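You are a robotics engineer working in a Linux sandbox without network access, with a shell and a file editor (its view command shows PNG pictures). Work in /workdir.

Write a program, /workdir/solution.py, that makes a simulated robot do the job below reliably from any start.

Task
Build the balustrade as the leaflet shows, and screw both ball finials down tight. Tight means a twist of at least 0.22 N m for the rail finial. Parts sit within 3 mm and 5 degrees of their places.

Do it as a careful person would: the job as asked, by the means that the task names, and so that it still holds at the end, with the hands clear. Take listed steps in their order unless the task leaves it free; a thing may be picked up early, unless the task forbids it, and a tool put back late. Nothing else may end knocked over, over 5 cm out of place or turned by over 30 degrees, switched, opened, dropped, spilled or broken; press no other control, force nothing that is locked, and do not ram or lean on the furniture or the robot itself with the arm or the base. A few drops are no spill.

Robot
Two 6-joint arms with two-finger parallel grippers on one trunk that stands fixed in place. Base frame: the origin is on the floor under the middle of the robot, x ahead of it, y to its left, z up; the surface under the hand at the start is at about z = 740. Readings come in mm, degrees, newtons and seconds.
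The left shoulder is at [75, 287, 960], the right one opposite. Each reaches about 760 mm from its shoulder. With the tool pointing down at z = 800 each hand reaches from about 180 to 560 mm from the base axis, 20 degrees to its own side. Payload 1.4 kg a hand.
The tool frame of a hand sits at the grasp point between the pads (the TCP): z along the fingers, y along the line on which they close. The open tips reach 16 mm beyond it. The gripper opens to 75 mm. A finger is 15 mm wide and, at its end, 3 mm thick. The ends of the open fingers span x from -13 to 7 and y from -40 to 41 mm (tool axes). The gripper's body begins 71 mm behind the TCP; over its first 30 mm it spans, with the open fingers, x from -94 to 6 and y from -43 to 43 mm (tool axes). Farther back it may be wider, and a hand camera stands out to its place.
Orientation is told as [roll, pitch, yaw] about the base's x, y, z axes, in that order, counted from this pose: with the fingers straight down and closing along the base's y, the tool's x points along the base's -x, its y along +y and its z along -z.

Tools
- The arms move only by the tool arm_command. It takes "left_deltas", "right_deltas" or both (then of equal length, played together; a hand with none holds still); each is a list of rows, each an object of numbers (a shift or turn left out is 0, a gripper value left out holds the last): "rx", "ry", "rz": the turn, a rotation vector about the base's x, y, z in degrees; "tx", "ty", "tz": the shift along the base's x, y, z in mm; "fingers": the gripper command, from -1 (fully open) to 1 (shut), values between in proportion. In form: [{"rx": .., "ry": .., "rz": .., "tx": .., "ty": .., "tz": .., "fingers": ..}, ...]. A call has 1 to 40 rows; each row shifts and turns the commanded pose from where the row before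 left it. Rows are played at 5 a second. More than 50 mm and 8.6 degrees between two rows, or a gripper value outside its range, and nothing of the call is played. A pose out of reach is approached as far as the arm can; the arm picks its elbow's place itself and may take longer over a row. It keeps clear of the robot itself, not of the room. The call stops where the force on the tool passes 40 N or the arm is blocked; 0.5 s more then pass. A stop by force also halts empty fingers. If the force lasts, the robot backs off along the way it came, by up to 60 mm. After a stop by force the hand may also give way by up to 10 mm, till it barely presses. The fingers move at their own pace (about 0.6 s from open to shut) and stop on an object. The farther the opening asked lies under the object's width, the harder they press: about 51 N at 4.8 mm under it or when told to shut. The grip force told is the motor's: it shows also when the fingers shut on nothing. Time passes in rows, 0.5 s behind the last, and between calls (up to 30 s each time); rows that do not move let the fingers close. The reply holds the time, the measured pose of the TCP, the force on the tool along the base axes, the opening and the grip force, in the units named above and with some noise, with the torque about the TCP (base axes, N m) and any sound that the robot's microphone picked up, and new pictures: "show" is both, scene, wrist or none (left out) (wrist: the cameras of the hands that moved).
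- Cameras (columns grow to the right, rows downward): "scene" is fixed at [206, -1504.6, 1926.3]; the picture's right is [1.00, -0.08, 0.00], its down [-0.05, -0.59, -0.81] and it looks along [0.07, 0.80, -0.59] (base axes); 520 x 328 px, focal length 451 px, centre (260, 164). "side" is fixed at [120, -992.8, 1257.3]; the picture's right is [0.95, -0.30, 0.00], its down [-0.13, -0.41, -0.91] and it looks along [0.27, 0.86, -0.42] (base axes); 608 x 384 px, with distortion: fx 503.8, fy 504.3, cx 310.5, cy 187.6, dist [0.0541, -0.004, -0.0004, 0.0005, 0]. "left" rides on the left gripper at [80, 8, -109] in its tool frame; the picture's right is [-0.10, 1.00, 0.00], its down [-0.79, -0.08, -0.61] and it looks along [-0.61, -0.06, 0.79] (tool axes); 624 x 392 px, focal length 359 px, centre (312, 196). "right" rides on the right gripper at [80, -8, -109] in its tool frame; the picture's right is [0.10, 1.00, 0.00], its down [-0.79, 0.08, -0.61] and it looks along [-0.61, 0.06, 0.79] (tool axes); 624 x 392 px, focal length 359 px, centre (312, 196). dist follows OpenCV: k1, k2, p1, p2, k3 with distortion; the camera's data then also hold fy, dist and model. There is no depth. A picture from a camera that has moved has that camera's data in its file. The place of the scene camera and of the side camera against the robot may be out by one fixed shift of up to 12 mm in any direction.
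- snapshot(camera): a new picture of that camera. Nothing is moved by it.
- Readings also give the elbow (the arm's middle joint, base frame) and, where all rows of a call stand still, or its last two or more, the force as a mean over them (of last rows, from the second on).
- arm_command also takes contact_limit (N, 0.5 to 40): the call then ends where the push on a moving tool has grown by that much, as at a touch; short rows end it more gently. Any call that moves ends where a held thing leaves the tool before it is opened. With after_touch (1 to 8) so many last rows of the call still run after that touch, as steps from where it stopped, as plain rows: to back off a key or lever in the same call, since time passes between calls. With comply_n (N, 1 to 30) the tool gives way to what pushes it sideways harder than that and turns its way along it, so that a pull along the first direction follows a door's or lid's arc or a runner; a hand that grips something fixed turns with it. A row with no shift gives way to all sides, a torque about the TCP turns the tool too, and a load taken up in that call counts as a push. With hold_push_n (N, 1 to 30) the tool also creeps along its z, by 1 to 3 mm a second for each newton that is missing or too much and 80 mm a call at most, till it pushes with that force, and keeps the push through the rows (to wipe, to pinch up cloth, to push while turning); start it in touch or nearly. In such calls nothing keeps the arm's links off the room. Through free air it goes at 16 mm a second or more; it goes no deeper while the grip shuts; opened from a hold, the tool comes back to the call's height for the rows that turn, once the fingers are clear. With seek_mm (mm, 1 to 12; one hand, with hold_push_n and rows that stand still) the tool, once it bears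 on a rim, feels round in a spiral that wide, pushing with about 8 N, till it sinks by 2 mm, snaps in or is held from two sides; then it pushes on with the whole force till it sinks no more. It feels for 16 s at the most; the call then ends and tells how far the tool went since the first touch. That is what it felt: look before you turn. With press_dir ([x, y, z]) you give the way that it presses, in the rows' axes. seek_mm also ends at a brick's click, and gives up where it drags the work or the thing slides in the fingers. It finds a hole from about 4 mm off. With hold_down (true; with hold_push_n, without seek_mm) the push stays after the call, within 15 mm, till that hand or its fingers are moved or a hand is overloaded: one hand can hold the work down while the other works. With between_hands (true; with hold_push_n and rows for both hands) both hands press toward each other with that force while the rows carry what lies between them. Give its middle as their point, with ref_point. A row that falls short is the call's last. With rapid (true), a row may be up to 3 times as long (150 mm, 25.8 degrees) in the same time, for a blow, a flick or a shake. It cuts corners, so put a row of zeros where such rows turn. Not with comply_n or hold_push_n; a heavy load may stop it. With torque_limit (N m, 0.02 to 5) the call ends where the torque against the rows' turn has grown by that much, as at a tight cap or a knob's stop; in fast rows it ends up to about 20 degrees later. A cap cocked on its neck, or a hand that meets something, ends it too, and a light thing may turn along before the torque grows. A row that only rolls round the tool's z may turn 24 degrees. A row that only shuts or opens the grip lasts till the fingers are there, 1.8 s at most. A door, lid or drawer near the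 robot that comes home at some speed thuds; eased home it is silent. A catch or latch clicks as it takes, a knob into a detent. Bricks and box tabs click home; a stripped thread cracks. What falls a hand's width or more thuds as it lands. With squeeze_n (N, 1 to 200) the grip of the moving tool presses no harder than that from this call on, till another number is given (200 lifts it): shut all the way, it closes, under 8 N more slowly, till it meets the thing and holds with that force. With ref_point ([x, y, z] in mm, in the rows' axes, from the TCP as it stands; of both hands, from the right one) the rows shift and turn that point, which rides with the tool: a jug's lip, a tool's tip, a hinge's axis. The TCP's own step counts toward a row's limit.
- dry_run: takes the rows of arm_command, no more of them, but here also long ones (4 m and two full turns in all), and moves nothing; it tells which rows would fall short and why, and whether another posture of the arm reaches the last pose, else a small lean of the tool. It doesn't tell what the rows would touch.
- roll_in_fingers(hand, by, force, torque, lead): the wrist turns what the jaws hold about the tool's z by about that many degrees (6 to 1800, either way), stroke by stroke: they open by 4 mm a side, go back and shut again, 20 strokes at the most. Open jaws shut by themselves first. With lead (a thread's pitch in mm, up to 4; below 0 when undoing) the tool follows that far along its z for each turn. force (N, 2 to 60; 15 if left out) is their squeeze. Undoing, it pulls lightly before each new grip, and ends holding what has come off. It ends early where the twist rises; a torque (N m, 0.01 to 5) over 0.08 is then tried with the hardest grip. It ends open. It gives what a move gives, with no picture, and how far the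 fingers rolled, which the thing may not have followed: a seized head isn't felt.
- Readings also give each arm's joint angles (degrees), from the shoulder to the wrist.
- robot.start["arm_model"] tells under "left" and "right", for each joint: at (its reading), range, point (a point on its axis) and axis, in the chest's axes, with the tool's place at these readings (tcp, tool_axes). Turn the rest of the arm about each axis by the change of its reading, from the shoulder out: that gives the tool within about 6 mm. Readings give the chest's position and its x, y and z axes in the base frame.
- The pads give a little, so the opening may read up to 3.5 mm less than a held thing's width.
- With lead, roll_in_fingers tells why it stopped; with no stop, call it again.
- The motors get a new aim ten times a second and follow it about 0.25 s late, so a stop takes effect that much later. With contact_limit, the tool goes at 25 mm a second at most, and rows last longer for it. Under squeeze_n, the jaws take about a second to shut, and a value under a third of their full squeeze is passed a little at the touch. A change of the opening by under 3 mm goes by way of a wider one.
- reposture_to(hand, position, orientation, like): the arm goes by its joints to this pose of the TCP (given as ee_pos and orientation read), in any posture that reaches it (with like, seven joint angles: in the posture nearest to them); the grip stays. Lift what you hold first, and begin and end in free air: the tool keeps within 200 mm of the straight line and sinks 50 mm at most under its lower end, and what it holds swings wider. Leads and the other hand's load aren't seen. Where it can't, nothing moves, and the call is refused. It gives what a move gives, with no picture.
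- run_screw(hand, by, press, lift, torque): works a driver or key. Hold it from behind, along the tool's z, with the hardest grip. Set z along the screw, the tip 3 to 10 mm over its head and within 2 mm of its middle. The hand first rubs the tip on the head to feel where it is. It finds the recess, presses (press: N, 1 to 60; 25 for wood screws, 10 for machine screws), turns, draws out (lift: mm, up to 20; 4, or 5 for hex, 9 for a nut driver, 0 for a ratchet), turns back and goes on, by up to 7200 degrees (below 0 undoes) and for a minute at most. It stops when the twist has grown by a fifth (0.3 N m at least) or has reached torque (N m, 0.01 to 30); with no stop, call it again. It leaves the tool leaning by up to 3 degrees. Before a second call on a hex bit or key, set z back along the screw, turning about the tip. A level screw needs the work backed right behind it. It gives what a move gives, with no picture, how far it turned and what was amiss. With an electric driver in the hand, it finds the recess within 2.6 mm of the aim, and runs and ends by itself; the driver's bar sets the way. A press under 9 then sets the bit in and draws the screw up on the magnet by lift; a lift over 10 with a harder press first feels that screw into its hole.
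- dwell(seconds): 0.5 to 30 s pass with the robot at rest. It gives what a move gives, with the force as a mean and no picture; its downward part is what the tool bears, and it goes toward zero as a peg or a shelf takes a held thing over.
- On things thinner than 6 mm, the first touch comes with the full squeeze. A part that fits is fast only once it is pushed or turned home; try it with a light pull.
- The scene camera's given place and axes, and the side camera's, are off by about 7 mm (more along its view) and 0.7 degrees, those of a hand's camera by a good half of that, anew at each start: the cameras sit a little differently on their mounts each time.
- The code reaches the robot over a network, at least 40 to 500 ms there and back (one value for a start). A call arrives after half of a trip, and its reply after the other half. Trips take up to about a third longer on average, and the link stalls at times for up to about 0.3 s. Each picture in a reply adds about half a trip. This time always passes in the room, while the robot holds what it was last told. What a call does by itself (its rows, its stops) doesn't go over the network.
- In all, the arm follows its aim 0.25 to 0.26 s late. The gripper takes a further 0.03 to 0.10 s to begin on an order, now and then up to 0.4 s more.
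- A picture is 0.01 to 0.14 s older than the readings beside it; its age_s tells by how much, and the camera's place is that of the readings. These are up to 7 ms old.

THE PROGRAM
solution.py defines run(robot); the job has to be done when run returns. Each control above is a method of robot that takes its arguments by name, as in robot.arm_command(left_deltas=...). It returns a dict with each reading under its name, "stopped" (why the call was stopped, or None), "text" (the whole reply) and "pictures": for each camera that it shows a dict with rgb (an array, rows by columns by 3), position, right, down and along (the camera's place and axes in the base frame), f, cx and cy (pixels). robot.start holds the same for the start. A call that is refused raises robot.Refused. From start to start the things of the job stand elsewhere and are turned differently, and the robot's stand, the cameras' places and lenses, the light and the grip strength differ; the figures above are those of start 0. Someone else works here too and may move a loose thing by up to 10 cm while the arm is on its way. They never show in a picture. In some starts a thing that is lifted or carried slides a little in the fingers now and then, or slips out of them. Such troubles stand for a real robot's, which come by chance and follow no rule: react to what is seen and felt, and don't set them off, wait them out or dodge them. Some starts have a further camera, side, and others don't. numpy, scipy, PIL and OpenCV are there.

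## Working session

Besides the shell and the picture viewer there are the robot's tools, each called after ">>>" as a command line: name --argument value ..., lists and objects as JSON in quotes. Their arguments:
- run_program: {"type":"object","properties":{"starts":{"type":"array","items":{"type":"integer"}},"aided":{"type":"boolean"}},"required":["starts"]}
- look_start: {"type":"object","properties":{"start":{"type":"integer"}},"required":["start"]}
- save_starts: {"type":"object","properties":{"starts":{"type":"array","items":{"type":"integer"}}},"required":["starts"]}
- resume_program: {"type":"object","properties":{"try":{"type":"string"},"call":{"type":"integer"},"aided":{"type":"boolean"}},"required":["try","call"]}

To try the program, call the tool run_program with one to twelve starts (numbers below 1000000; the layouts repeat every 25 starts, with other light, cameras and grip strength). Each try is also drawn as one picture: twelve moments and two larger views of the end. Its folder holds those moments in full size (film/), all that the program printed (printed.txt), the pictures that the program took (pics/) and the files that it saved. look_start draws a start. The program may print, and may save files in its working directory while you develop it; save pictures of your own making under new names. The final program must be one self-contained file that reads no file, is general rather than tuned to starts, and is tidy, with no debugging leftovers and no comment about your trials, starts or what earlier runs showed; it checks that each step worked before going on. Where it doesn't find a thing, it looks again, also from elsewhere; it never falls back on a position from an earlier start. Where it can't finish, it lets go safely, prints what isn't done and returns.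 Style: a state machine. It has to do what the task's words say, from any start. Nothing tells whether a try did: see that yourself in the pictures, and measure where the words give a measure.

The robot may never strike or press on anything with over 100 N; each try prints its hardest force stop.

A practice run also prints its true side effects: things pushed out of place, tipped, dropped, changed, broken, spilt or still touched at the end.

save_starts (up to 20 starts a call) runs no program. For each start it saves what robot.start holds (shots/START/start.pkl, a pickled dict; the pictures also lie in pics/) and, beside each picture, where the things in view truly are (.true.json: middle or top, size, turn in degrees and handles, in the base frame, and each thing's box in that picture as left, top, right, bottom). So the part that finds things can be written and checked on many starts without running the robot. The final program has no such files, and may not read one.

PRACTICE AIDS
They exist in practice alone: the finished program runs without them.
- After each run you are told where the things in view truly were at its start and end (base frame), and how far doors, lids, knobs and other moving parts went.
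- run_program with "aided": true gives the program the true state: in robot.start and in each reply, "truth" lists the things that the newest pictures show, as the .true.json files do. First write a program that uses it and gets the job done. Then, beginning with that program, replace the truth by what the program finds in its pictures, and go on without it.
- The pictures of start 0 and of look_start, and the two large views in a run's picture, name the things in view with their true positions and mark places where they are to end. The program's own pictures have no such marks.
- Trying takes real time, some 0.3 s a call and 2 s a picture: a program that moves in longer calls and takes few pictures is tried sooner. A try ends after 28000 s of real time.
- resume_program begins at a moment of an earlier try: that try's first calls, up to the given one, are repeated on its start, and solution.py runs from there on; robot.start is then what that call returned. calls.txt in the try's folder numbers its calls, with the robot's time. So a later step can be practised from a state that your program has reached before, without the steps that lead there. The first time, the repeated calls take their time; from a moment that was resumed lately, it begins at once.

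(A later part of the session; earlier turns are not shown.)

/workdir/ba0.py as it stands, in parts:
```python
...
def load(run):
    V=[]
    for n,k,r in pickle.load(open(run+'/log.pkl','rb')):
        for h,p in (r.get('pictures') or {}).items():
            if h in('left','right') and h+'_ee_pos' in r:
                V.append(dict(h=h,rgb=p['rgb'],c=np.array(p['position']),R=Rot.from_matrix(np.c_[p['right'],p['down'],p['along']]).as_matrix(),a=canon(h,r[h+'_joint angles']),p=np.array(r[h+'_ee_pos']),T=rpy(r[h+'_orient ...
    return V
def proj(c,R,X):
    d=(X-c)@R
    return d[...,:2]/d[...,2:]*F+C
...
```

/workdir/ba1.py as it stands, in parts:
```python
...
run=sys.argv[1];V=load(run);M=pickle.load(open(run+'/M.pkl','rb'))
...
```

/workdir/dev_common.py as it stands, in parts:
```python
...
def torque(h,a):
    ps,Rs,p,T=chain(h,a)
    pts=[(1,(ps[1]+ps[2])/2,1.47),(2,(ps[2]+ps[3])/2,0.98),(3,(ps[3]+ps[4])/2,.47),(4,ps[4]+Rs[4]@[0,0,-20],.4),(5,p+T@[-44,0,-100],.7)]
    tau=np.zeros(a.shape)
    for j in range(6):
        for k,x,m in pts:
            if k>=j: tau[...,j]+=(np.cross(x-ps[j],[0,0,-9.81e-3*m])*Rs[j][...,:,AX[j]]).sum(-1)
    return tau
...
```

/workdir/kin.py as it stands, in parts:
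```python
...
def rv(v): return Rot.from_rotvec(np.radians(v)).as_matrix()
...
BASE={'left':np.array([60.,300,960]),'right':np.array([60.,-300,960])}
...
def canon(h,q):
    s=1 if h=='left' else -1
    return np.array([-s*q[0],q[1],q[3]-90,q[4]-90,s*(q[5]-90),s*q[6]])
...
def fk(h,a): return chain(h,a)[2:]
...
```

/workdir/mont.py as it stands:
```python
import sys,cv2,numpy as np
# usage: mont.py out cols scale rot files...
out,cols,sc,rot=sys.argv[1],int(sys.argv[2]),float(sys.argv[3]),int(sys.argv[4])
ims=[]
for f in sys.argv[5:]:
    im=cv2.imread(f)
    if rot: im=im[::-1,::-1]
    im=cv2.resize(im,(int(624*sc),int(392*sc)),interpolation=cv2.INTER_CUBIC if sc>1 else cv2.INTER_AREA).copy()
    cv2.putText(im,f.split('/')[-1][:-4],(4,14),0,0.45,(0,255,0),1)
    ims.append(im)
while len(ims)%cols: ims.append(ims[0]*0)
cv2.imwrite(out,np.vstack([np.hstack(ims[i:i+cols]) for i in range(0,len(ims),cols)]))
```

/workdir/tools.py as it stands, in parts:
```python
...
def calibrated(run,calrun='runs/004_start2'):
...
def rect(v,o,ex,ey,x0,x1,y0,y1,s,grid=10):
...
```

```bash
cd /workdir; head -c 1500 runs/007_start2/printed.txt; ls runs/007_start2/pics runs/007_start0/pics | grep png | tr '\n' ' '; python3 -c "
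import pickle,numpy as np
from kin import *
np.set_printoptions(precision=1,suppress=True,linewidth=170)
L=pickle.load(open('runs/007_start2/log.pkl','rb'))
for i,(n,k,r) in enumerate(L):
    if 38<i<97:
        t=r['truth'][5];a=canon('left',r['left_joint angles']);print(i,len(k.get('left_deltas',[])),t['centre'],t['tilt'],r['left_ee_pos'],r['left_orientation'],r['left_finger_gap'],k['cmd']-a,r['left_ft_force'])
"; python3 mont.py v/m.png 4 0.65 1 $(ls runs/007_start2/pics/*_left.png | tail -n +2)
```

```text
pick 2 [ 1.   0.7 -0.8  2.5] gap 48.0 [2. 3. 0.]
cover [ 2.  -0.6 -0.3  0.1] [ -0.2  -1.  137. ] [-0.9 -0.  -0.  -0.3  0.4 -0. ]
[-0.2 -1.  49. ] 0
pick 5 [ 2.  -1.  -1.1  0.4] gap 10.7 [1. 2. 0.]
rod tilt 2
 probe [0. 0.] it 2.0 at [-0.1 -1.   5. ] -> [  0.9  -2.  -15. ] F [-0.1, -1.6, 1.8] lag [ 0.7 -1.1  3.1] base [0. 0. 0.]
 probe [2. 0.] it 5.0 at [1.9 1.  3. ] -> [  0.9  -2.  -10. ] F [-0.2, 0.2, 1.3] lag [-1.6 -2.1  8. ] base [0. 0. 0.]
 probe [0. 3.] it 3.0 at [0.9 3.  6. ] -> [3.9 0.  1. ] F [-0.2, -0.7, 3.6] lag [ 3.  -2.1 17.2] base [0. 0. 0.]
 probe [-4.  0.] it 5.0 at [-4.1  0.   4. ] -> [ 0.9 -3.  -4. ] F [0.8, -0.5, 1.2] lag [ 4.  -1.3 12.2] base [0. 0. 0.]
 probe [ 0. -5.] it 4.0 at [-0.1 -6.   5. ] -> [  1.9  -4.  -15. ] F [0.8, -0.8, 2.9] lag [1.9 1.6 2.4] base [0. 0. 0.]
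 probe [6. 0.] it 1.0 at [6.9 0.  3. ] -> [12.9 -6.  -1. ] F [0.1, -0.6, 5.4] lag [ 6.7 -5.7 16.7] base [0. 0. 0.]
[  7.9  -7.  118. ]
rod [101.9  16.   12. ] 94
!! 98 left stopped in row 10 (left hand): the force on the tool passed its limit at 45 N (the readings are from after the stop) (hand on the robot's body); the commanded pose is now the measured one []
!! 100 left None [", approached as far as the arm can: row 1 (row 1: the arm would meet the robot's body; short by 16.0 mm and 6.0 degrees)"]
!! 102 left None [", approached as far as the arm can: row 1 (row 1: the arm would meet the robot's body; short by 23.0 mm and 6.0 degrees)"]
pick 8 [  2.  -35.4  12.3   1.4] gap 0.0 [0. 0. 0.]000_left.png 000_right.png 000_scene.png 000_side.png 008_right.png 013_right.png 019_left.png 000_left.png 000_right.png 000_scene.png 000_side.png 009_left.png 013_left.png 033_left.png 039_left.png 040_left.png 041_left.png 042_left.png 045_left.png 050_left.png 066_left.png 120_left.png 121_left.png 122_left.png 124_left.png 132_left.png 135_left.png 39 24 [386.0, 417.0, 1008.0] 25 [384.1, 426.7, 1024.5] [0.3, -12.0, 81.2] 10.7 [ 0.5  1.3 -1.8  1.   0.8  1.1] [-4.7, -1.8, -3.9]
40 17 [454.0, 94.0, 1036.0] 19 [450.5, 91.4, 1055.3] [2.6, -56.0, 35.6] 10.7 [-0.2  1.1 -1.1 -1.   2.3  1. ] [-3.1, 5.4, -2.8]
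41 31 [445.0, 222.0, 1012.0] 20 [447.8, 225.9, 1032.6] [3.3, -57.2, -62.8] 10.7 [ 0.3 -1.4  1.1 -2.1 -1.9 -0.8] [3.3, 0.0, 1.3]
42 18 [383.0, 11.0, 1050.0] 5 [388.5, 11.2, 1070.0] [0.7, -32.6, -6.0] 10.7 [-0.3  1.2 -1.2  0.5  1.9  1.4] [-3.5, 4.2, -4.7]
43 15 [418.0, 380.0, 1042.0] 10 [420.1, 381.8, 1062.8] [2.3, -47.9, -24.4] 10.7 [ 0.2 -1.   1.1 -2.5 -2.  -1.1] [3.7, 1.3, 1.4]
44 11 [385.0, 211.0, 1058.0] 10 [389.2, 208.4, 1078.8] [3.1, -47.4, -69.2] 10.7 [-0.2  0.9 -1.2  0.5 -1.6 -0.9] [-3.3, -0.7, -3.5]
45 15 [454.0, 246.0, 993.0] 2 [458.8, 245.6, 1012.0] [1.8, -35.6, -11.6] 10.7 [-0.4  0.8  1.2 -2.2  1.   1.3] [-0.3, 0.2, 1.5]
46 8 [461.0, 63.0, 1045.0] 1 [466.6, 60.9, 1065.0] [1.7, -36.7, -33.7] 10.7 [-0.3  1.2 -1.2  0.7  0.8  0.7] [-4.2, 2.9, -4.1]
47 14 [515.0, 31.0, 892.0] 2 [519.9, 28.5, 912.0] [1.7, -35.9, -33.6] 10.7 [-0.2  1.3  0.4 -1.9  0.6  0.7] [0.4, -0.3, 0.7]
48 2 [513.0, 29.0, 882.0] 2 [518.2, 26.4, 902.2] [1.7, -36.1, -33.6] 10.7 [-0.4  1.4  0.8 -2.2  0.8  0.7] [0.4, -0.3, 1.2]
49 9 [513.0, 24.0, 869.0] 1 [519.5, 24.0, 889.2] [1.9, -36.5, -34.1] 10.7 [ 0.5  1.4  1.  -2.   0.7  1. ] [0.4, -1.4, 1.7]
50 9 [516.0, 25.0, 864.0] 1 [522.4, 25.2, 884.3] [1.6, -36.7, -33.5] 10.7 [ 0.4  1.3  1.2 -2.   0.8  0.9] [-0.3, -0.8, 1.8]
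51 10 [517.0, 24.0, 844.0] 1 [523.0, 24.4, 864.2] [1.1, -37.1, -32.4] 10.7 [ 0.4  1.6  1.2 -1.9  0.8  0.1] [-0.1, -1.6, 1.8]
52 7 [515.0, 26.0, 861.0] 2 [522.4, 25.6, 883.1] [1.1, -35.6, -32.1] 10.7 [ 0.4 -2.1 -1.   0.8  0.5 -0.1] [1.5, -2.0, -2.2]
53 1 [515.0, 26.0, 865.0] 2 [521.6, 25.7, 886.2] [1.4, -35.4, -33.8] 10.7 [ 0.5  0.5 -1.9  0.5 -1.  -0.8] [-4.4, 3.0, -2.1]
54 9 [517.0, 25.0, 861.0] 1 [523.4, 24.7, 881.6] [1.2, -36.3, -33.5] 10.7 [ 0.5  1.1  0.9 -1.9 -1.   0.9] [2.0, -0.4, 1.1]
55 9 [517.0, 25.0, 860.0] 2 [523.1, 24.9, 881.3] [1.0, -36.3, -33.1] 10.7 [ 0.6  0.9  0.9 -1.9 -0.9  0.6] [0.6, -0.8, 1.0]
56 9 [518.0, 25.0, 862.0] 1 [524.3, 24.2, 882.3] [1.2, -36.5, -33.5] 10.7 [ 0.7  0.7  1.1 -1.9 -0.9  0.7] [1.6, -0.9, 0.4]
57 9 [517.0, 24.0, 859.0] 1 [523.5, 24.1, 879.5] [0.9, -36.6, -33.3] 10.7 [ 0.7  0.6  0.4 -1.1 -0.7  0.4] [1.0, -1.6, -0.3]
58 9 [518.0, 27.0, 862.0] 1 [524.8, 26.2, 883.2] [1.6, -36.3, -33.8] 10.7 [ 0.6  0.5  1.  -1.9 -0.8  0.8] [0.5, -0.9, -0.1]
59 10 [517.0, 24.0, 849.0] 2 [523.8, 24.3, 869.8] [0.5, -37.0, -33.3] 10.7 [ 0.6  1.5  1.  -2.4  0.1  0.5] [-0.2, 0.2, 1.3]
60 7 [515.0, 26.0, 864.0] 3 [521.8, 25.9, 886.5] [0.4, -35.5, -33.1] 10.7 [ 0.5 -1.9 -1.9  0.9 -0.   0.4] [-0.4, 0.1, -3.2]
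61 1 [516.0, 29.0, 867.0] 2 [523.1, 28.8, 889.1] [1.2, -35.6, -34.4] 10.7 [ 0.5 -2.2  0.8 -1.3 -0.1 -0.5] [5.2, -3.3, -0.3]
62 9 [518.0, 30.0, 863.0] 1 [524.5, 30.4, 883.2] [1.8, -36.4, -33.4] 10.7 [ 0.4  0.4  1.  -1.8  0.9  0.7] [1.8, -2.3, 0.9]
63 9 [515.0, 29.0, 863.0] 1 [521.9, 29.3, 883.6] [1.7, -36.4, -33.3] 10.7 [ 0.5  0.5  0.8 -1.9  0.7  0.5] [1.0, -1.8, 0.9]
64 9 [517.0, 29.0, 865.0] 1 [523.4, 28.7, 885.8] [1.6, -36.7, -33.4] 10.7 [ 0.4  0.5  1.  -2.   0.8  0.6] [1.8, -1.6, 0.8]
65 10 [520.0, 26.0, 860.0] 2 [526.5, 26.6, 880.0] [1.2, -38.2, -32.7] 10.7 [ 0.4  1.9  1.8 -2.7  0.8 -0. ] [-0.2, -0.7, 3.6]
66 7 [516.0, 30.0, 871.0] 4 [523.2, 29.7, 893.3] [1.3, -36.1, -32.6] 10.7 [ 0.3 -1.9 -1.1  0.1  0.6 -0. ] [-1.0, 0.7, -3.3]
67 1 [514.0, 30.0, 869.0] 4 [519.8, 26.8, 891.5] [1.8, -35.9, -33.1] 10.7 [-0.2 -2.1  1.2 -1.9  0.4  0.4] [5.6, -3.9, -0.1]
68 9 [513.0, 24.0, 865.0] 3 [519.8, 23.7, 885.7] [2.0, -36.6, -33.8] 10.7 [ 0.6  0.3  1.4 -2.3  0.6  0.8] [1.3, -1.4, 0.7]
69 9 [512.0, 24.0, 862.0] 3 [519.0, 24.4, 882.7] [1.5, -36.7, -33.3] 10.7 [ 0.7  0.1  1.2 -1.9  0.6  0.6] [3.1, -2.9, 1.0]
70 9 [512.0, 26.0, 864.0] 3 [519.3, 26.0, 884.7] [1.4, -36.6, -33.3] 10.7 [ 0.5  0.2  1.3 -2.2  0.8  0.7] [-1.0, 0.8, 0.4]
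71 9 [513.0, 25.0, 866.0] 3 [520.2, 24.7, 886.7] [1.6, -36.8, -33.3] 10.7 [ 0.5  0.2  1.6 -2.4  0.7  0.6] [1.3, -0.4, 0.5]
72 9 [512.0, 26.0, 863.0] 3 [518.7, 25.7, 883.4] [1.7, -36.8, -33.6] 10.7 [ 0.5  0.3  0.9 -1.8  0.8  0.8] [0.5, -0.9, 0.5]
73 10 [517.0, 23.0, 855.0] 1 [523.1, 23.3, 875.0] [1.8, -38.2, -33.3] 10.7 [ 0.4  1.3  1.6 -2.   0.6  0.6] [0.8, -0.5, 1.2]
74 7 [512.0, 26.0, 869.0] 4 [519.4, 25.8, 890.8] [1.6, -35.7, -33.1] 10.7 [ 0.4 -2.5 -0.5 -0.3  0.5  0.5] [-0.2, 0.2, -3.8]
75 1 [516.0, 24.0, 876.0] 3 [521.3, 21.3, 896.8] [1.6, -36.3, -33.3] 10.7 [-0.1  0.3 -1.  -0.3  0.6  0.5] [-3.9, 2.1, -2.4]
76 9 [517.0, 18.0, 872.0] 2 [523.7, 18.1, 892.5] [1.7, -37.6, -33.4] 10.7 [ 0.6  1.1  1.5 -2.1  0.6  0.7] [1.3, -1.2, 1.9]
77 9 [516.0, 19.0, 865.0] 2 [522.7, 18.6, 885.8] [1.7, -36.9, -33.5] 10.7 [ 0.7  1.1  1.7 -2.3  0.5  0.6] [-0.3, -0.8, 0.1]
78 9 [516.0, 21.0, 863.0] 3 [522.9, 21.0, 883.8] [1.5, -36.7, -33.5] 10.7 [ 0.5  1.2  1.5 -2.3  0.8  0.8] [0.2, 0.2, 1.3]
79 9 [516.0, 20.0, 864.0] 2 [523.1, 19.7, 884.1] [1.9, -36.9, -33.8] 10.7 [ 0.6  1.1  1.5 -2.   0.7  0.9] [0.6, -0.9, 1.0]
80 10 [518.0, 22.0, 844.0] 2 [524.3, 21.3, 863.9] [2.1, -37.1, -33.4] 10.7 [ 0.5  1.4  1.5 -2.1  0.3  0.7] [0.8, -0.8, 2.9]
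81 7 [517.0, 23.0, 860.0] 3 [524.2, 22.0, 882.5] [2.0, -35.9, -33.0] 10.7 [ 0.4 -2.2 -1.   1.   0.2  0.5] [0.1, -0.8, -2.7]
82 1 [521.0, 28.0, 867.0] 4 [528.4, 26.7, 888.0] [1.8, -35.7, -33.9] 10.7 [ 0.5  0.2 -1.   0.1 -1.4 -1. ] [-3.5, 2.3, -2.0]
83 9 [523.0, 26.0, 862.0] 3 [529.6, 25.5, 882.0] [1.5, -36.5, -33.2] 10.7 [ 0.5  1.   1.5 -2.3  0.7  0.6] [0.8, -1.1, 1.1]
84 10 [529.0, 20.0, 858.0] 10 [537.0, 20.2, 877.9] [1.0, -39.7, -32.2] 10.7 [ 0.6  2.5  1.8 -0.9  0.7 -0.3] [0.1, -0.6, 5.4]
85 7 [519.0, 27.0, 868.0] 14 [528.7, 25.9, 889.5] [1.1, -35.8, -32.2] 10.7 [ 0.5 -1.3 -0.6 -0.2  0.5 -0.3] [-2.0, 0.8, -2.5]
86 1 [514.0, 31.0, 862.0] 14 [523.1, 26.5, 883.0] [1.2, -35.0, -32.4] 10.7 [-0.1 -1.9  1.3 -2.2  0.4 -0.2] [5.1, -2.1, -0.3]
87 9 [514.0, 22.0, 860.0] 14 [523.7, 19.4, 880.5] [1.1, -36.3, -33.8] 10.7 [ 0.7  0.6  1.9 -2.4 -0.8  0.8] [1.9, -1.6, 3.5]
88 9 [514.0, 23.0, 860.0] 14 [523.6, 21.1, 880.3] [1.0, -36.1, -33.2] 10.7 [ 0.8  0.2  2.2 -2.9 -0.8  0.5] [0.2, -0.7, 2.2]
89 9 [515.0, 25.0, 860.0] 15 [524.9, 22.4, 880.3] [1.3, -36.2, -33.3] 10.7 [ 0.8  0.   2.2 -2.8 -0.9  0.6] [2.7, -1.5, 3.1]
90 9 [515.0, 25.0, 861.0] 15 [524.2, 22.6, 881.4] [1.4, -36.5, -33.6] 10.7 [ 0.8  0.2  1.6 -2.5 -0.8  0.7] [2.5, -1.7, 0.2]
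91 9 [515.0, 24.0, 862.0] 14 [524.8, 21.9, 882.3] [1.3, -36.9, -33.2] 10.7 [ 0.8  0.4  1.1 -1.9 -0.9  0.5] [1.7, -1.8, 0.4]
92 11 [524.0, 19.0, 858.0] 20 [534.3, 16.6, 877.4] [1.4, -40.7, -33.2] 10.7 [ 0.8  2.4  1.8 -0.8 -0.8  0.4] [0.6, -0.9, 5.9]
93 3 [618.0, 42.0, 752.0] 94 [530.1, 6.3, 873.0] [-0.2, -41.2, -33.5] 74.5 [1.5 2.  1.3 0.6 0.5 0.1] [-2.2, -1.9, 3.7]
94 13 [729.0, 162.0, 746.0] 90 [461.2, 56.6, 986.2] [-0.1, -37.6, -32.7] 74.8 [ 0.6 -1.4 -0.8  0.9  0.2  0.2] [-0.5, 0.1, -2.7]
95 10 [729.0, 162.0, 746.0] 90 [277.4, 204.8, 1006.0] [1.0, -36.8, -26.7] 74.8 [ 1.7 -0.7  1.7  0.3 -0.5 -1.2] [1.4, -1.3, 1.2]
96 7 [729.0, 162.0, 746.0] 90 [269.3, 212.5, 844.3] [1.0, -33.8, -26.2] 74.8 [ 0.8  1.5  1.2 -4.6 -0.5 -0.8] [0.1, -0.8, 1.2]
```

View /workdir/v/m.png

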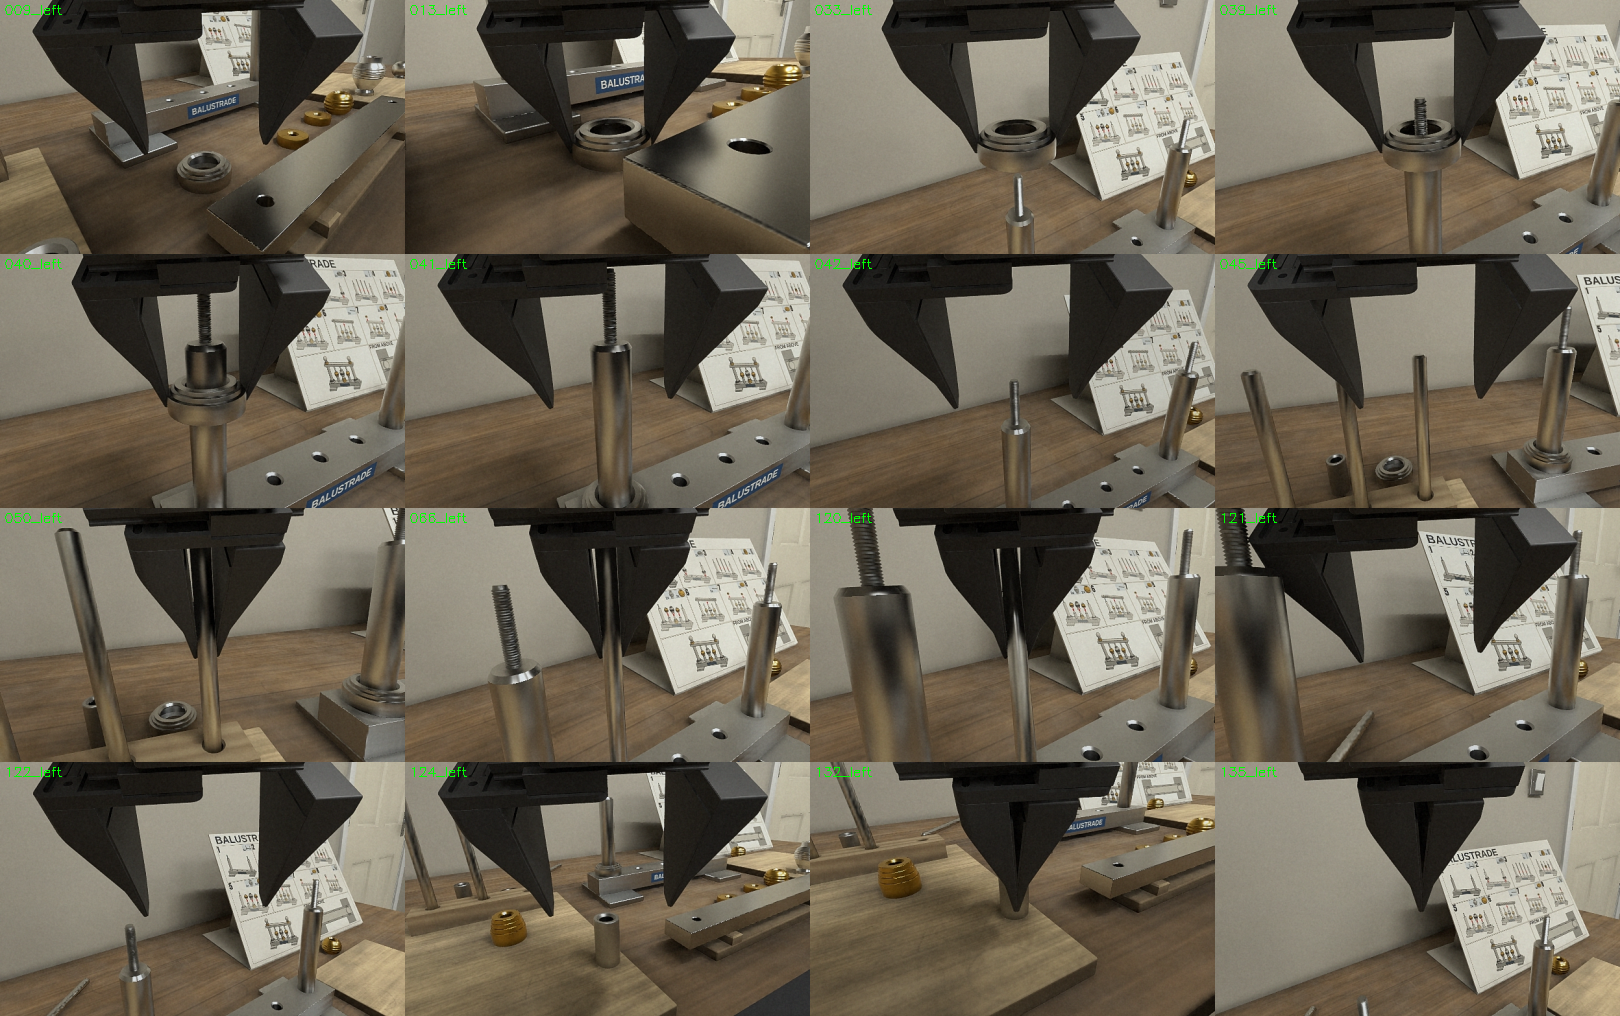

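```bash
cd /workdir; cat > t9.py <<'E'
from tools import *
np.set_printoptions(precision=2)
cal,CAM=pickle.load(open('runs/004_start2/cal0.pkl','rb'));x0=cal['left'];print(x0[:24])
S=[];g=-1
for run in('007_start2','005_start2'):
    L=pickle.load(open(f'runs/{run}/log.pkl','rb'));held=False
    for i,(n,k,r) in enumerate(L):
        if k.get('h')!='left': continue
        if 5<r['left_finger_gap']<60 and r['left_finger_force']>30:
            if not held: g+=1;held=True;C=np.array([t['centre'] for t in r['truth']]);j=np.argmin(np.linalg.norm(C-r['left_ee_pos'],axis=1));continue
            if run[2]=='7' and i>50: continue
            a=canon('left',r['left_joint angles']);S.append((g,a,np.clip((k['cmd']-a)/.5,-1,1),r['truth'][j]['centre']))
        else: held=False
G,A,D,X=[np.array(z) for z in zip(*S)];print(np.bincount(G))
def res(y,free):
    x=x0.copy();x[free]+=y[3*(g+1):]
    p,T=fk('left',A+x[:6]+x[12:18]*torque('left',A)+x[18:24]*D+x[30:36]*np.radians(A));Q=rv(x[36:39]);p=(p-BASE['left'])@Q.T+BASE['left']+x[39:42];T=Q@T
    return np.r_[(p+np.einsum('nij,nj->ni',T,y[:3*(g+1)].reshape(-1,3)[G])-X).ravel(),y[3*(g+1):]*.05]
for free in([],[0],[0,1,2,3,4,5],[0,1,2,3,4,5,13,14,15,16],[0,1,2,3,4,5,36,37,39,40,41],[0,1,2,3,4,5,30,31,32,33,34,35]):
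    s=least_squares(res,np.zeros(3*(g+1)+len(free)),args=(free,));r=s.fun[:3*len(G)].reshape(-1,3);print(free,'mean',r.mean(0),'sd',r.std(0),s.x[3*(g+1):],'\n    ',s.x[:3*(g+1)].round(1))
E
python3 t9.py; cat ba1.py
```

```text
[-0.46 -0.12  0.66  0.04  0.35  2.76  6.   -0.37 -4.28 -0.06  0.86 -0.82  0.    0.04 -0.12  0.47  0.64  0.   -0.15 -0.05 -0.05 -0.1  -0.16 -0.3 ]
[18 14  7  7  7]
[] mean [-0.07 -0.95  0.16] sd [1.73 1.08 0.6 ] [] 
     [ 2.2  2.3  6.9 13.1  2.6 12.4  2.7  2.5  9.8 -7.3  3.3 11.1  5.1  3.2 13.3]
[0] mean [ 0.2  -0.29  0.04] sd [1.1  0.76 0.58] [0.55] 
     [ 2.5 -1.   6.7 13.3 -1.  12.4  2.5 -0.2 10.  -7.4 -0.  11.4  3.7 -0.2 13.6]
[0, 1, 2, 3, 4, 5] mean [ 0.06 -0.23  0.1 ] sd [0.94 0.66 0.53] [ 0.46 -0.27 -0.11  0.21  0.39 -0.01] 
     [ 3.6 -1.5  8.5 14.4 -1.4 14.4  2.8 -0.8 11.8 -7.1 -0.5 13.5  3.8 -0.7 15.9]
[0, 1, 2, 3, 4, 5, 13, 14, 15, 16] mean [ 0.09 -0.21  0.02] sd [0.78 0.69 0.52] [ 0.47 -0.39 -0.45  0.12  0.21 -0.    0.    0.07  0.43  1.22] 
     [ 2.5 -1.2  9.2 13.3 -1.  15.1  3.1 -0.4 12.3 -6.9 -0.1 14.   4.1 -0.4 16.4]
[0, 1, 2, 3, 4, 5, 36, 37, 39, 40, 41] mean [-0. -0.  0.] sd [0.51 0.49 0.45] [ 0.27  0.28 -0.14  0.15  0.16  0.   -0.11 -0.76  0.12  2.24 -2.07] 
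     [ 2.8 -1.6  8.6 14.  -1.5 14.4  2.4 -1.2 11.  -6.9 -0.4 13.   2.9 -0.7 15.1]
[0, 1, 2, 3, 4, 5, 30, 31, 32, 33, 34, 35] mean [-0.04 -0.17  0.07] sd [0.82 0.62 0.44] [ 0.67 -0.16 -0.06 -0.37  0.28  0.    0.33 -0.21 -0.21  0.05  0.85 -1.66] 
     [ 5.7 -1.6  7.7 16.5 -1.7 13.5  5.4 -0.6 11.  -4.7 -0.9 12.8  6.1 -0.4 15.1]
from ba0 import *
from scipy.sparse.csgraph import connected_components
import scipy.sparse as sp
def skew(v):
    S=np.zeros(v.shape+(3,));S[...,0,1]=-v[...,2];S[...,0,2]=v[...,1];S[...,1,2]=-v[...,0];return S-np.swapaxes(S,-1,-2)
run=sys.argv[1];V=load(run);M=pickle.load(open(run+'/M.pkl','rb'))
ids={};E=[]
for i,j,ua,ub in M:
    for x,y in zip(ua,ub):
        E.append((ids.setdefault((i,*x),len(ids)),ids.setdefault((j,*y),len(ids))))
E=np.array(E);n,lab=connected_components(coo_matrix((np.ones(len(E)),E.T),(len(ids),)*2),directed=False)
K=np.array(list(ids));vi=K[:,0].astype(int);U=K[:,1:]
cnt=np.bincount(lab);keep=cnt[lab]>=3;vi,U,lab=vi[keep],U[keep],np.unique(lab[keep],return_inverse=True)[1];n=lab.max()+1
c=np.array([v['c'] for v in V]);R=np.array([v['R'] for v in V]);c0=c.copy();R00=R.copy()
X=np.zeros((n,3));P=np.array([onplane(c[i],R[i],u[None],745)[0] for i,u in zip(vi,U)]);np.add.at(X,lab,P);X/=np.bincount(lab)[:,None]
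N=len(V)
for it in range(40):
    d=np.einsum('ni,nij->nj',X[lab]-c[vi],R[vi]);r=d[:,:2]/d[:,2:]*F+C-U
    Jd=np.zeros((len(r),2,3));Jd[:,0,0]=Jd[:,1,1]=F/d[:,2];Jd[:,:,2]=-F*d[:,:2]/d[:,2:]**2
    JX=Jd@R[vi].transpose(0,2,1);Jc=np.concatenate([-JX,JX@skew(X[lab]-c[vi])],2)
    sg=max(0.5,20*0.7**it);w=1/np.sqrt(1+(r**2).sum(1)/sg**2)
    rows=np.arange(2*len(r)).reshape(-1,2,1)
    A=sp.csr_matrix(((Jc*w[:,None,None]).ravel(),(np.broadcast_to(rows,Jc.shape).ravel(),np.broadcast_to(vi[:,None,None]*6+np.arange(6),Jc.shape).ravel())),(2*len(r),6*N))
    B=sp.csr_matrix(((JX*w[:,None,None]).ravel(),(np.broadcast_to(rows,JX.shape).ravel(),np.broadcast_to(lab[:,None,None]*3+np.arange(3),JX.shape).ravel())),(2*len(r),3*n))
    rr=(r*w[:,None]).ravel()
    pz=1/(3 if it<10 else 3000)**2
    Hp=np.zeros((n,3,3));np.add.at(Hp,lab,np.einsum('nki,nkj,n->nij',JX,JX,w*w));Hp+=np.eye(3)*1e-6;Hp[:,2,2]+=pz
    gp=B.T@rr;gp[2::3]+=pz*(X[:,2]-745)
    Hi=sp.bsr_matrix((np.linalg.inv(Hp),np.arange(n),np.arange(n+1)),(3*n,3*n)).tocsr();W=A.T@B
    pr=np.tile([1/30**2]*3+[1/0.3**2]*3,N);e0=np.c_[c-c0,np.radians(tovec(R@R00.transpose(0,2,1)))].ravel()
    S=(A.T@A-W@Hi@W.T).toarray()+np.diag(pr);g=A.T@rr+pr*e0-W@(Hi@gp)
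    dc=-np.linalg.solve(S,g);dX=-Hi@(gp+W.T@dc);dc=dc.reshape(N,6)
    c+=dc[:,:3];R=rv(np.degrees(dc[:,3:]))@R;X+=dX.reshape(n,3)
print(n,len(r),np.median(np.linalg.norm(r,axis=1)),np.bincount(vi,minlength=N))
# level on the table plane
Aa=np.c_[X[:,:2],np.ones(n)];best=0;rng=np.random.default_rng(0)
for t in range(20000):
    k=rng.integers(n,size=3);pl_=np.linalg.lstsq(Aa[k],X[k,2],rcond=None)[0]
    if abs(pl_[:2]).max()>0.15: continue
    e=X[:,2]-Aa@pl_;sc=(abs(e)<0.7).sum()+(abs(e-15)<0.7).sum()
    if sc>best and (abs(e)<0.7).sum()>0.15*sc: best=sc;pl=pl_
for t in range(5):
    e=X[:,2]-Aa@pl;ok=abs(e)<1;o2=abs(e-15)<1;pl=np.linalg.lstsq(Aa[ok|o2],(X[:,2]-15*o2)[ok|o2],rcond=None)[0]
X=X-[0,0,15]
print(pl,np.histogram(e,np.arange(-22,8,1))[0])
pickle.dump(dict(c=c,R=R,X=X,pl=pl,ok=ok,n=np.bincount(vi,minlength=N),sd=np.sqrt(np.diag(np.linalg.inv(S))).reshape(N,6)),open(run+'/BA.pkl','wb'))
```

```bash
cd /workdir; cat > t10.py <<'E'
from tools import *
def views(run,calrun):
    V=calibrated(run,calrun);return list(V.items())
A=views('runs/007_start2','runs/004_start2')+views('runs/005_start2','runs/004_start2')+views('runs/004_start2','runs/004_start2')+views('runs/007_start0','runs/004_start0')+views('runs/004_start0','runs/004_start0')
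ims=[]
for name in('post foot cover','baluster cup','baluster bead','slim urn','finial collar','rail finial'):
    C=[]
    for n,v in A:
        for t in v['truth'] or []:
            if t['name']!=name or t['tilt']>3: continue
            p=np.array(t['centre']);d=(p-v['c'])@v['R']
            if d[2]<50: continue
            u=proj(v['c'],v['R'],p);r=np.linalg.norm(d);el=np.degrees(np.arcsin((v['c'][2]-p[2])/r))
            if 40<u[0]<580 and 40<u[1]<(170 if 150<u[0]<470 else 200): C.append((r*(1+el/30),n,v,p))
    C.sort(key=lambda c:c[0]);col=[]
    for _,n,v,p in C[:3]:
        ray=(p-v['c']);ray/=np.linalg.norm(ray);ex=np.cross(ray,[0,0,1.]);ex/=np.linalg.norm(ex)
        col.append(rect(v,p,ex,[0,0,1],-40,40,-45,45,3.4,10))
    ims.append(np.vstack(col))
cv2.imwrite('v/m.png',np.hstack(ims))
E
python3 t10.py
```

```text
(no output)
```

View /workdir/v/m.png

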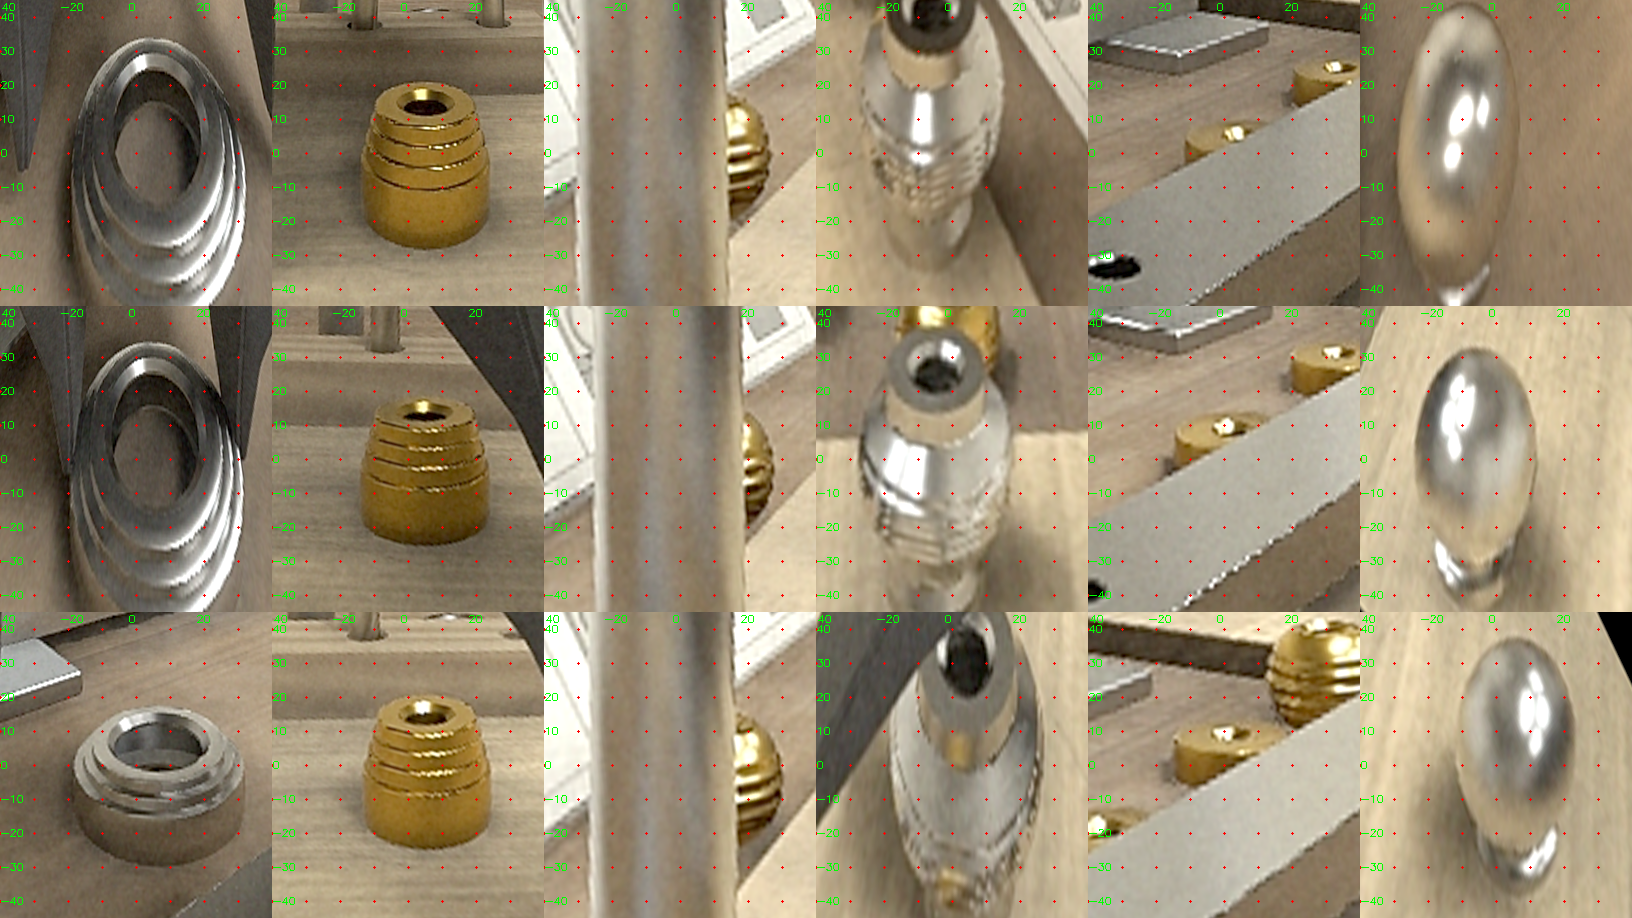

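```bash
cd /workdir; cat > t11.py <<'E'
from tools import *
cal,CAM=pickle.load(open('runs/004_start2/cal0.pkl','rb'));x=cal['left'];c=CAM['left'][0]+x[6:9];R=CAM['left'][1]@rv(x[9:12])
for n,s,a,b in(('tip',-1,(215,168),(302,161)),('kink',-1,(183,211),(288,201)),('sh',-1,(80,311),(216,302)),('ob',-1,(65,338),(209,331)),('ib',-1,(138,333),(286,326)),('tip',1,(400,152),(308,160)),('kink',1,(431,191),(323,201)),('sh',1,(529,275),(388,289)),('bt',1,(555,318),(395,329)),('pc',1,(573,342),(404,354)),('pic',1,(312,338),(163,348))):
    f=lambda X:np.r_[proj(c,R,X+[0,s*37.5,0])-a,proj(c,R,X)-b];r=least_squares(f,[0,0,-20.]);print(n,s,r.x,r.fun)
import json,glob
P=[]
for n in range(25):
    t=json.load(open(f'shots/{n}/pics/000_scene.true.json'))['things'];X=np.array([q['centre'] for q in t]);P.append(X)
    d=np.minimum(np.linalg.norm(X[:,:2]-[60,300],axis=1),np.linalg.norm(X[:,:2]-[60,-300],axis=1))
    print(n,'base',X[0,:2],t[0]['yaw'],'rail',X[12],t[12]['yaw'],t[12]['tilt'],'rod',X[4,:2],'x',X[:,0].min(),X[:,0].max(),'y',X[:,1].min(),X[:,1].max(),'far',d[1:].max().round())
E
python3 t11.py; python3 mont.py v/m.png 3 0.85 0 shots/{4,8,14,21,6,12}/pics/000_scene.png
```

```text
tip -1 [ 4.5 -2.5 15.1] [-0.  -0.6  0.   0.6]
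kink -1 [  7.9  -6.5 -16.4] [-0.1 -1.8  0.1  1.7]
sh -1 [  6.8 -24.1 -56. ] [-0.1 -1.1  0.1  1.1]
ob -1 [  5.9 -24.5 -63.6] [-0.  -0.2  0.   0.2]
ib -1 [  6.8  -4.9 -63.8] [-0. -0.  0.  0.]
tip 1 [ 7.9  0.3 11.5] [ 0.1  0.9 -0.1 -0.9]
kink 1 [  7.7   5.7 -15.5] [ 0.1  1.6 -0.1 -1.7]
sh 1 [  5.6  22.2 -52.2] [ 0.2  3.4 -0.2 -3.4]
bt 1 [  6.8  21.6 -65.4] [ 0.1  1.8 -0.1 -1.8]
pc 1 [  6.3  22.5 -71.3] [ 0.1  2.3 -0.1 -2.4]
pic 1 [  4.1 -36.1 -66.1] [ 0.1  1.6 -0.1 -1.7]
0 base [389. -48.] 93.0 rail [258. -14. 771.] -84.0 0 rod [459. 300.] x 184.0 558.0 y -490.0 430.0 far 543.0
1 base [467. -37.] -89.0 rail [260. -40. 771.] -90.0 0 rod [436. 283.] x 216.0 497.0 y -504.0 420.0 far 449.0
2 base [515. -37.] -91.0 rail [303. -28. 771.] -89.0 0 rod [500. 295.] x 301.0 586.0 y -364.0 355.0 far 528.0
3 base [450.  10.] -90.0 rail [253.   9. 771.] -87.0 0 rod [430. 344.] x 200.0 557.0 y -445.0 496.0 far 577.0
4 base [558.  55.] 13.0 rail [326.  50. 771.] -83.0 0 rod [517. 346.] x 278.0 596.0 y -431.0 501.0 far 551.0
5 base [ 512. -145.] -93.0 rail [ 319. -148.  771.] -92.0 0 rod [505. 153.] x 258.0 542.0 y -640.0 317.0 far 532.0
6 base [480. -13.] 16.0 rail [253.   9. 771.] -92.0 0 rod [468. 305.] x 213.0 481.0 y -401.0 454.0 far 433.0
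7 base [500.  60.] -90.0 rail [311.  77. 771.] -89.0 0 rod [510. 365.] x 238.0 515.0 y -405.0 531.0 far 467.0
8 base [665.  35.] -25.0 rail [422. -11. 771.] -89.0 0 rod [620. 311.] x 349.0 675.0 y -467.0 481.0 far 617.0
9 base [ 562. -104.] 2.0 rail [ 277. -119.  761.] -60.0 0 rod [460. 215.] x 193.0 562.0 y -530.0 365.0 far 479.0
10 base [574. -68.] -26.0 rail [360. -90. 771.] -90.0 0 rod [560. 215.] x 298.0 633.0 y -549.0 374.0 far 580.0
11 base [527. -23.] 14.0 rail [310. -40. 771.] -90.0 0 rod [507. 261.] x 236.0 542.0 y -504.0 410.0 far 494.0
12 base [524. -41.] -179.0 rail [260. -90. 771.] -90.0 0 rod [462. 205.] x 218.0 526.0 y -497.0 372.0 far 466.0
13 base [450. -40.] -90.0 rail [273. -11. 761.] -122.0 0 rod [454. 277.] x 210.0 542.0 y -505.0 387.0 far 484.0
14 base [412. 392.] -135.0 rail [297. 128. 749.] -46.0 0 rod [242. 557.] x 57.0 704.0 y -73.0 658.0 far 683.0
15 base [400. -90.] -90.0 rail [205. -95. 771.] -94.0 0 rod [410. 215.] x 190.0 410.0 y -567.0 379.0 far 379.0
16 base [600. -27.] 27.0 rail [379. -33. 771.] -94.0 0 rod [560. 265.] x 293.0 642.0 y -568.0 421.0 far 582.0
17 base [470. -51.] -91.0 rail [261. -61. 771.] -88.0 0 rod [457. 260.] x 204.0 531.0 y -494.0 429.0 far 472.0
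18 base [504.  26.] 172.0 rail [285.   5. 771.] -96.0 0 rod [460. 315.] x 219.0 535.0 y -443.0 450.0 far 478.0
19 base [552. 439.] -104.0 rail [506.  46. 761.] -45.0 0 rod [322. 541.] x 167.0 658.0 y -47.0 696.0 far 631.0
20 base [506.   0.] -89.0 rail [304. -10. 771.] -90.0 0 rod [511. 314.] x 252.0 532.0 y -448.0 485.0 far 474.0
21 base [702.  96.] 168.0 rail [360. 114. 771.] -90.0 0 rod [560. 415.] x 259.0 702.0 y -366.0 581.0 far 586.0
22 base [464.  18.] -92.0 rail [329.  31. 749.] -94.0 0 rod [460. 315.] x 182.0 464.0 y -465.0 458.0 far 407.0
23 base [458.   0.] -89.0 rail [253.  13. 771.] -92.0 0 rod [470. 305.] x 240.0 577.0 y -483.0 464.0 far 517.0
24 base [589. -84.] -17.0 rail [310. -90. 771.] -90.0 0 rod [502. 227.] x 240.0 589.0 y -550.0 364.0 far 498.0
```

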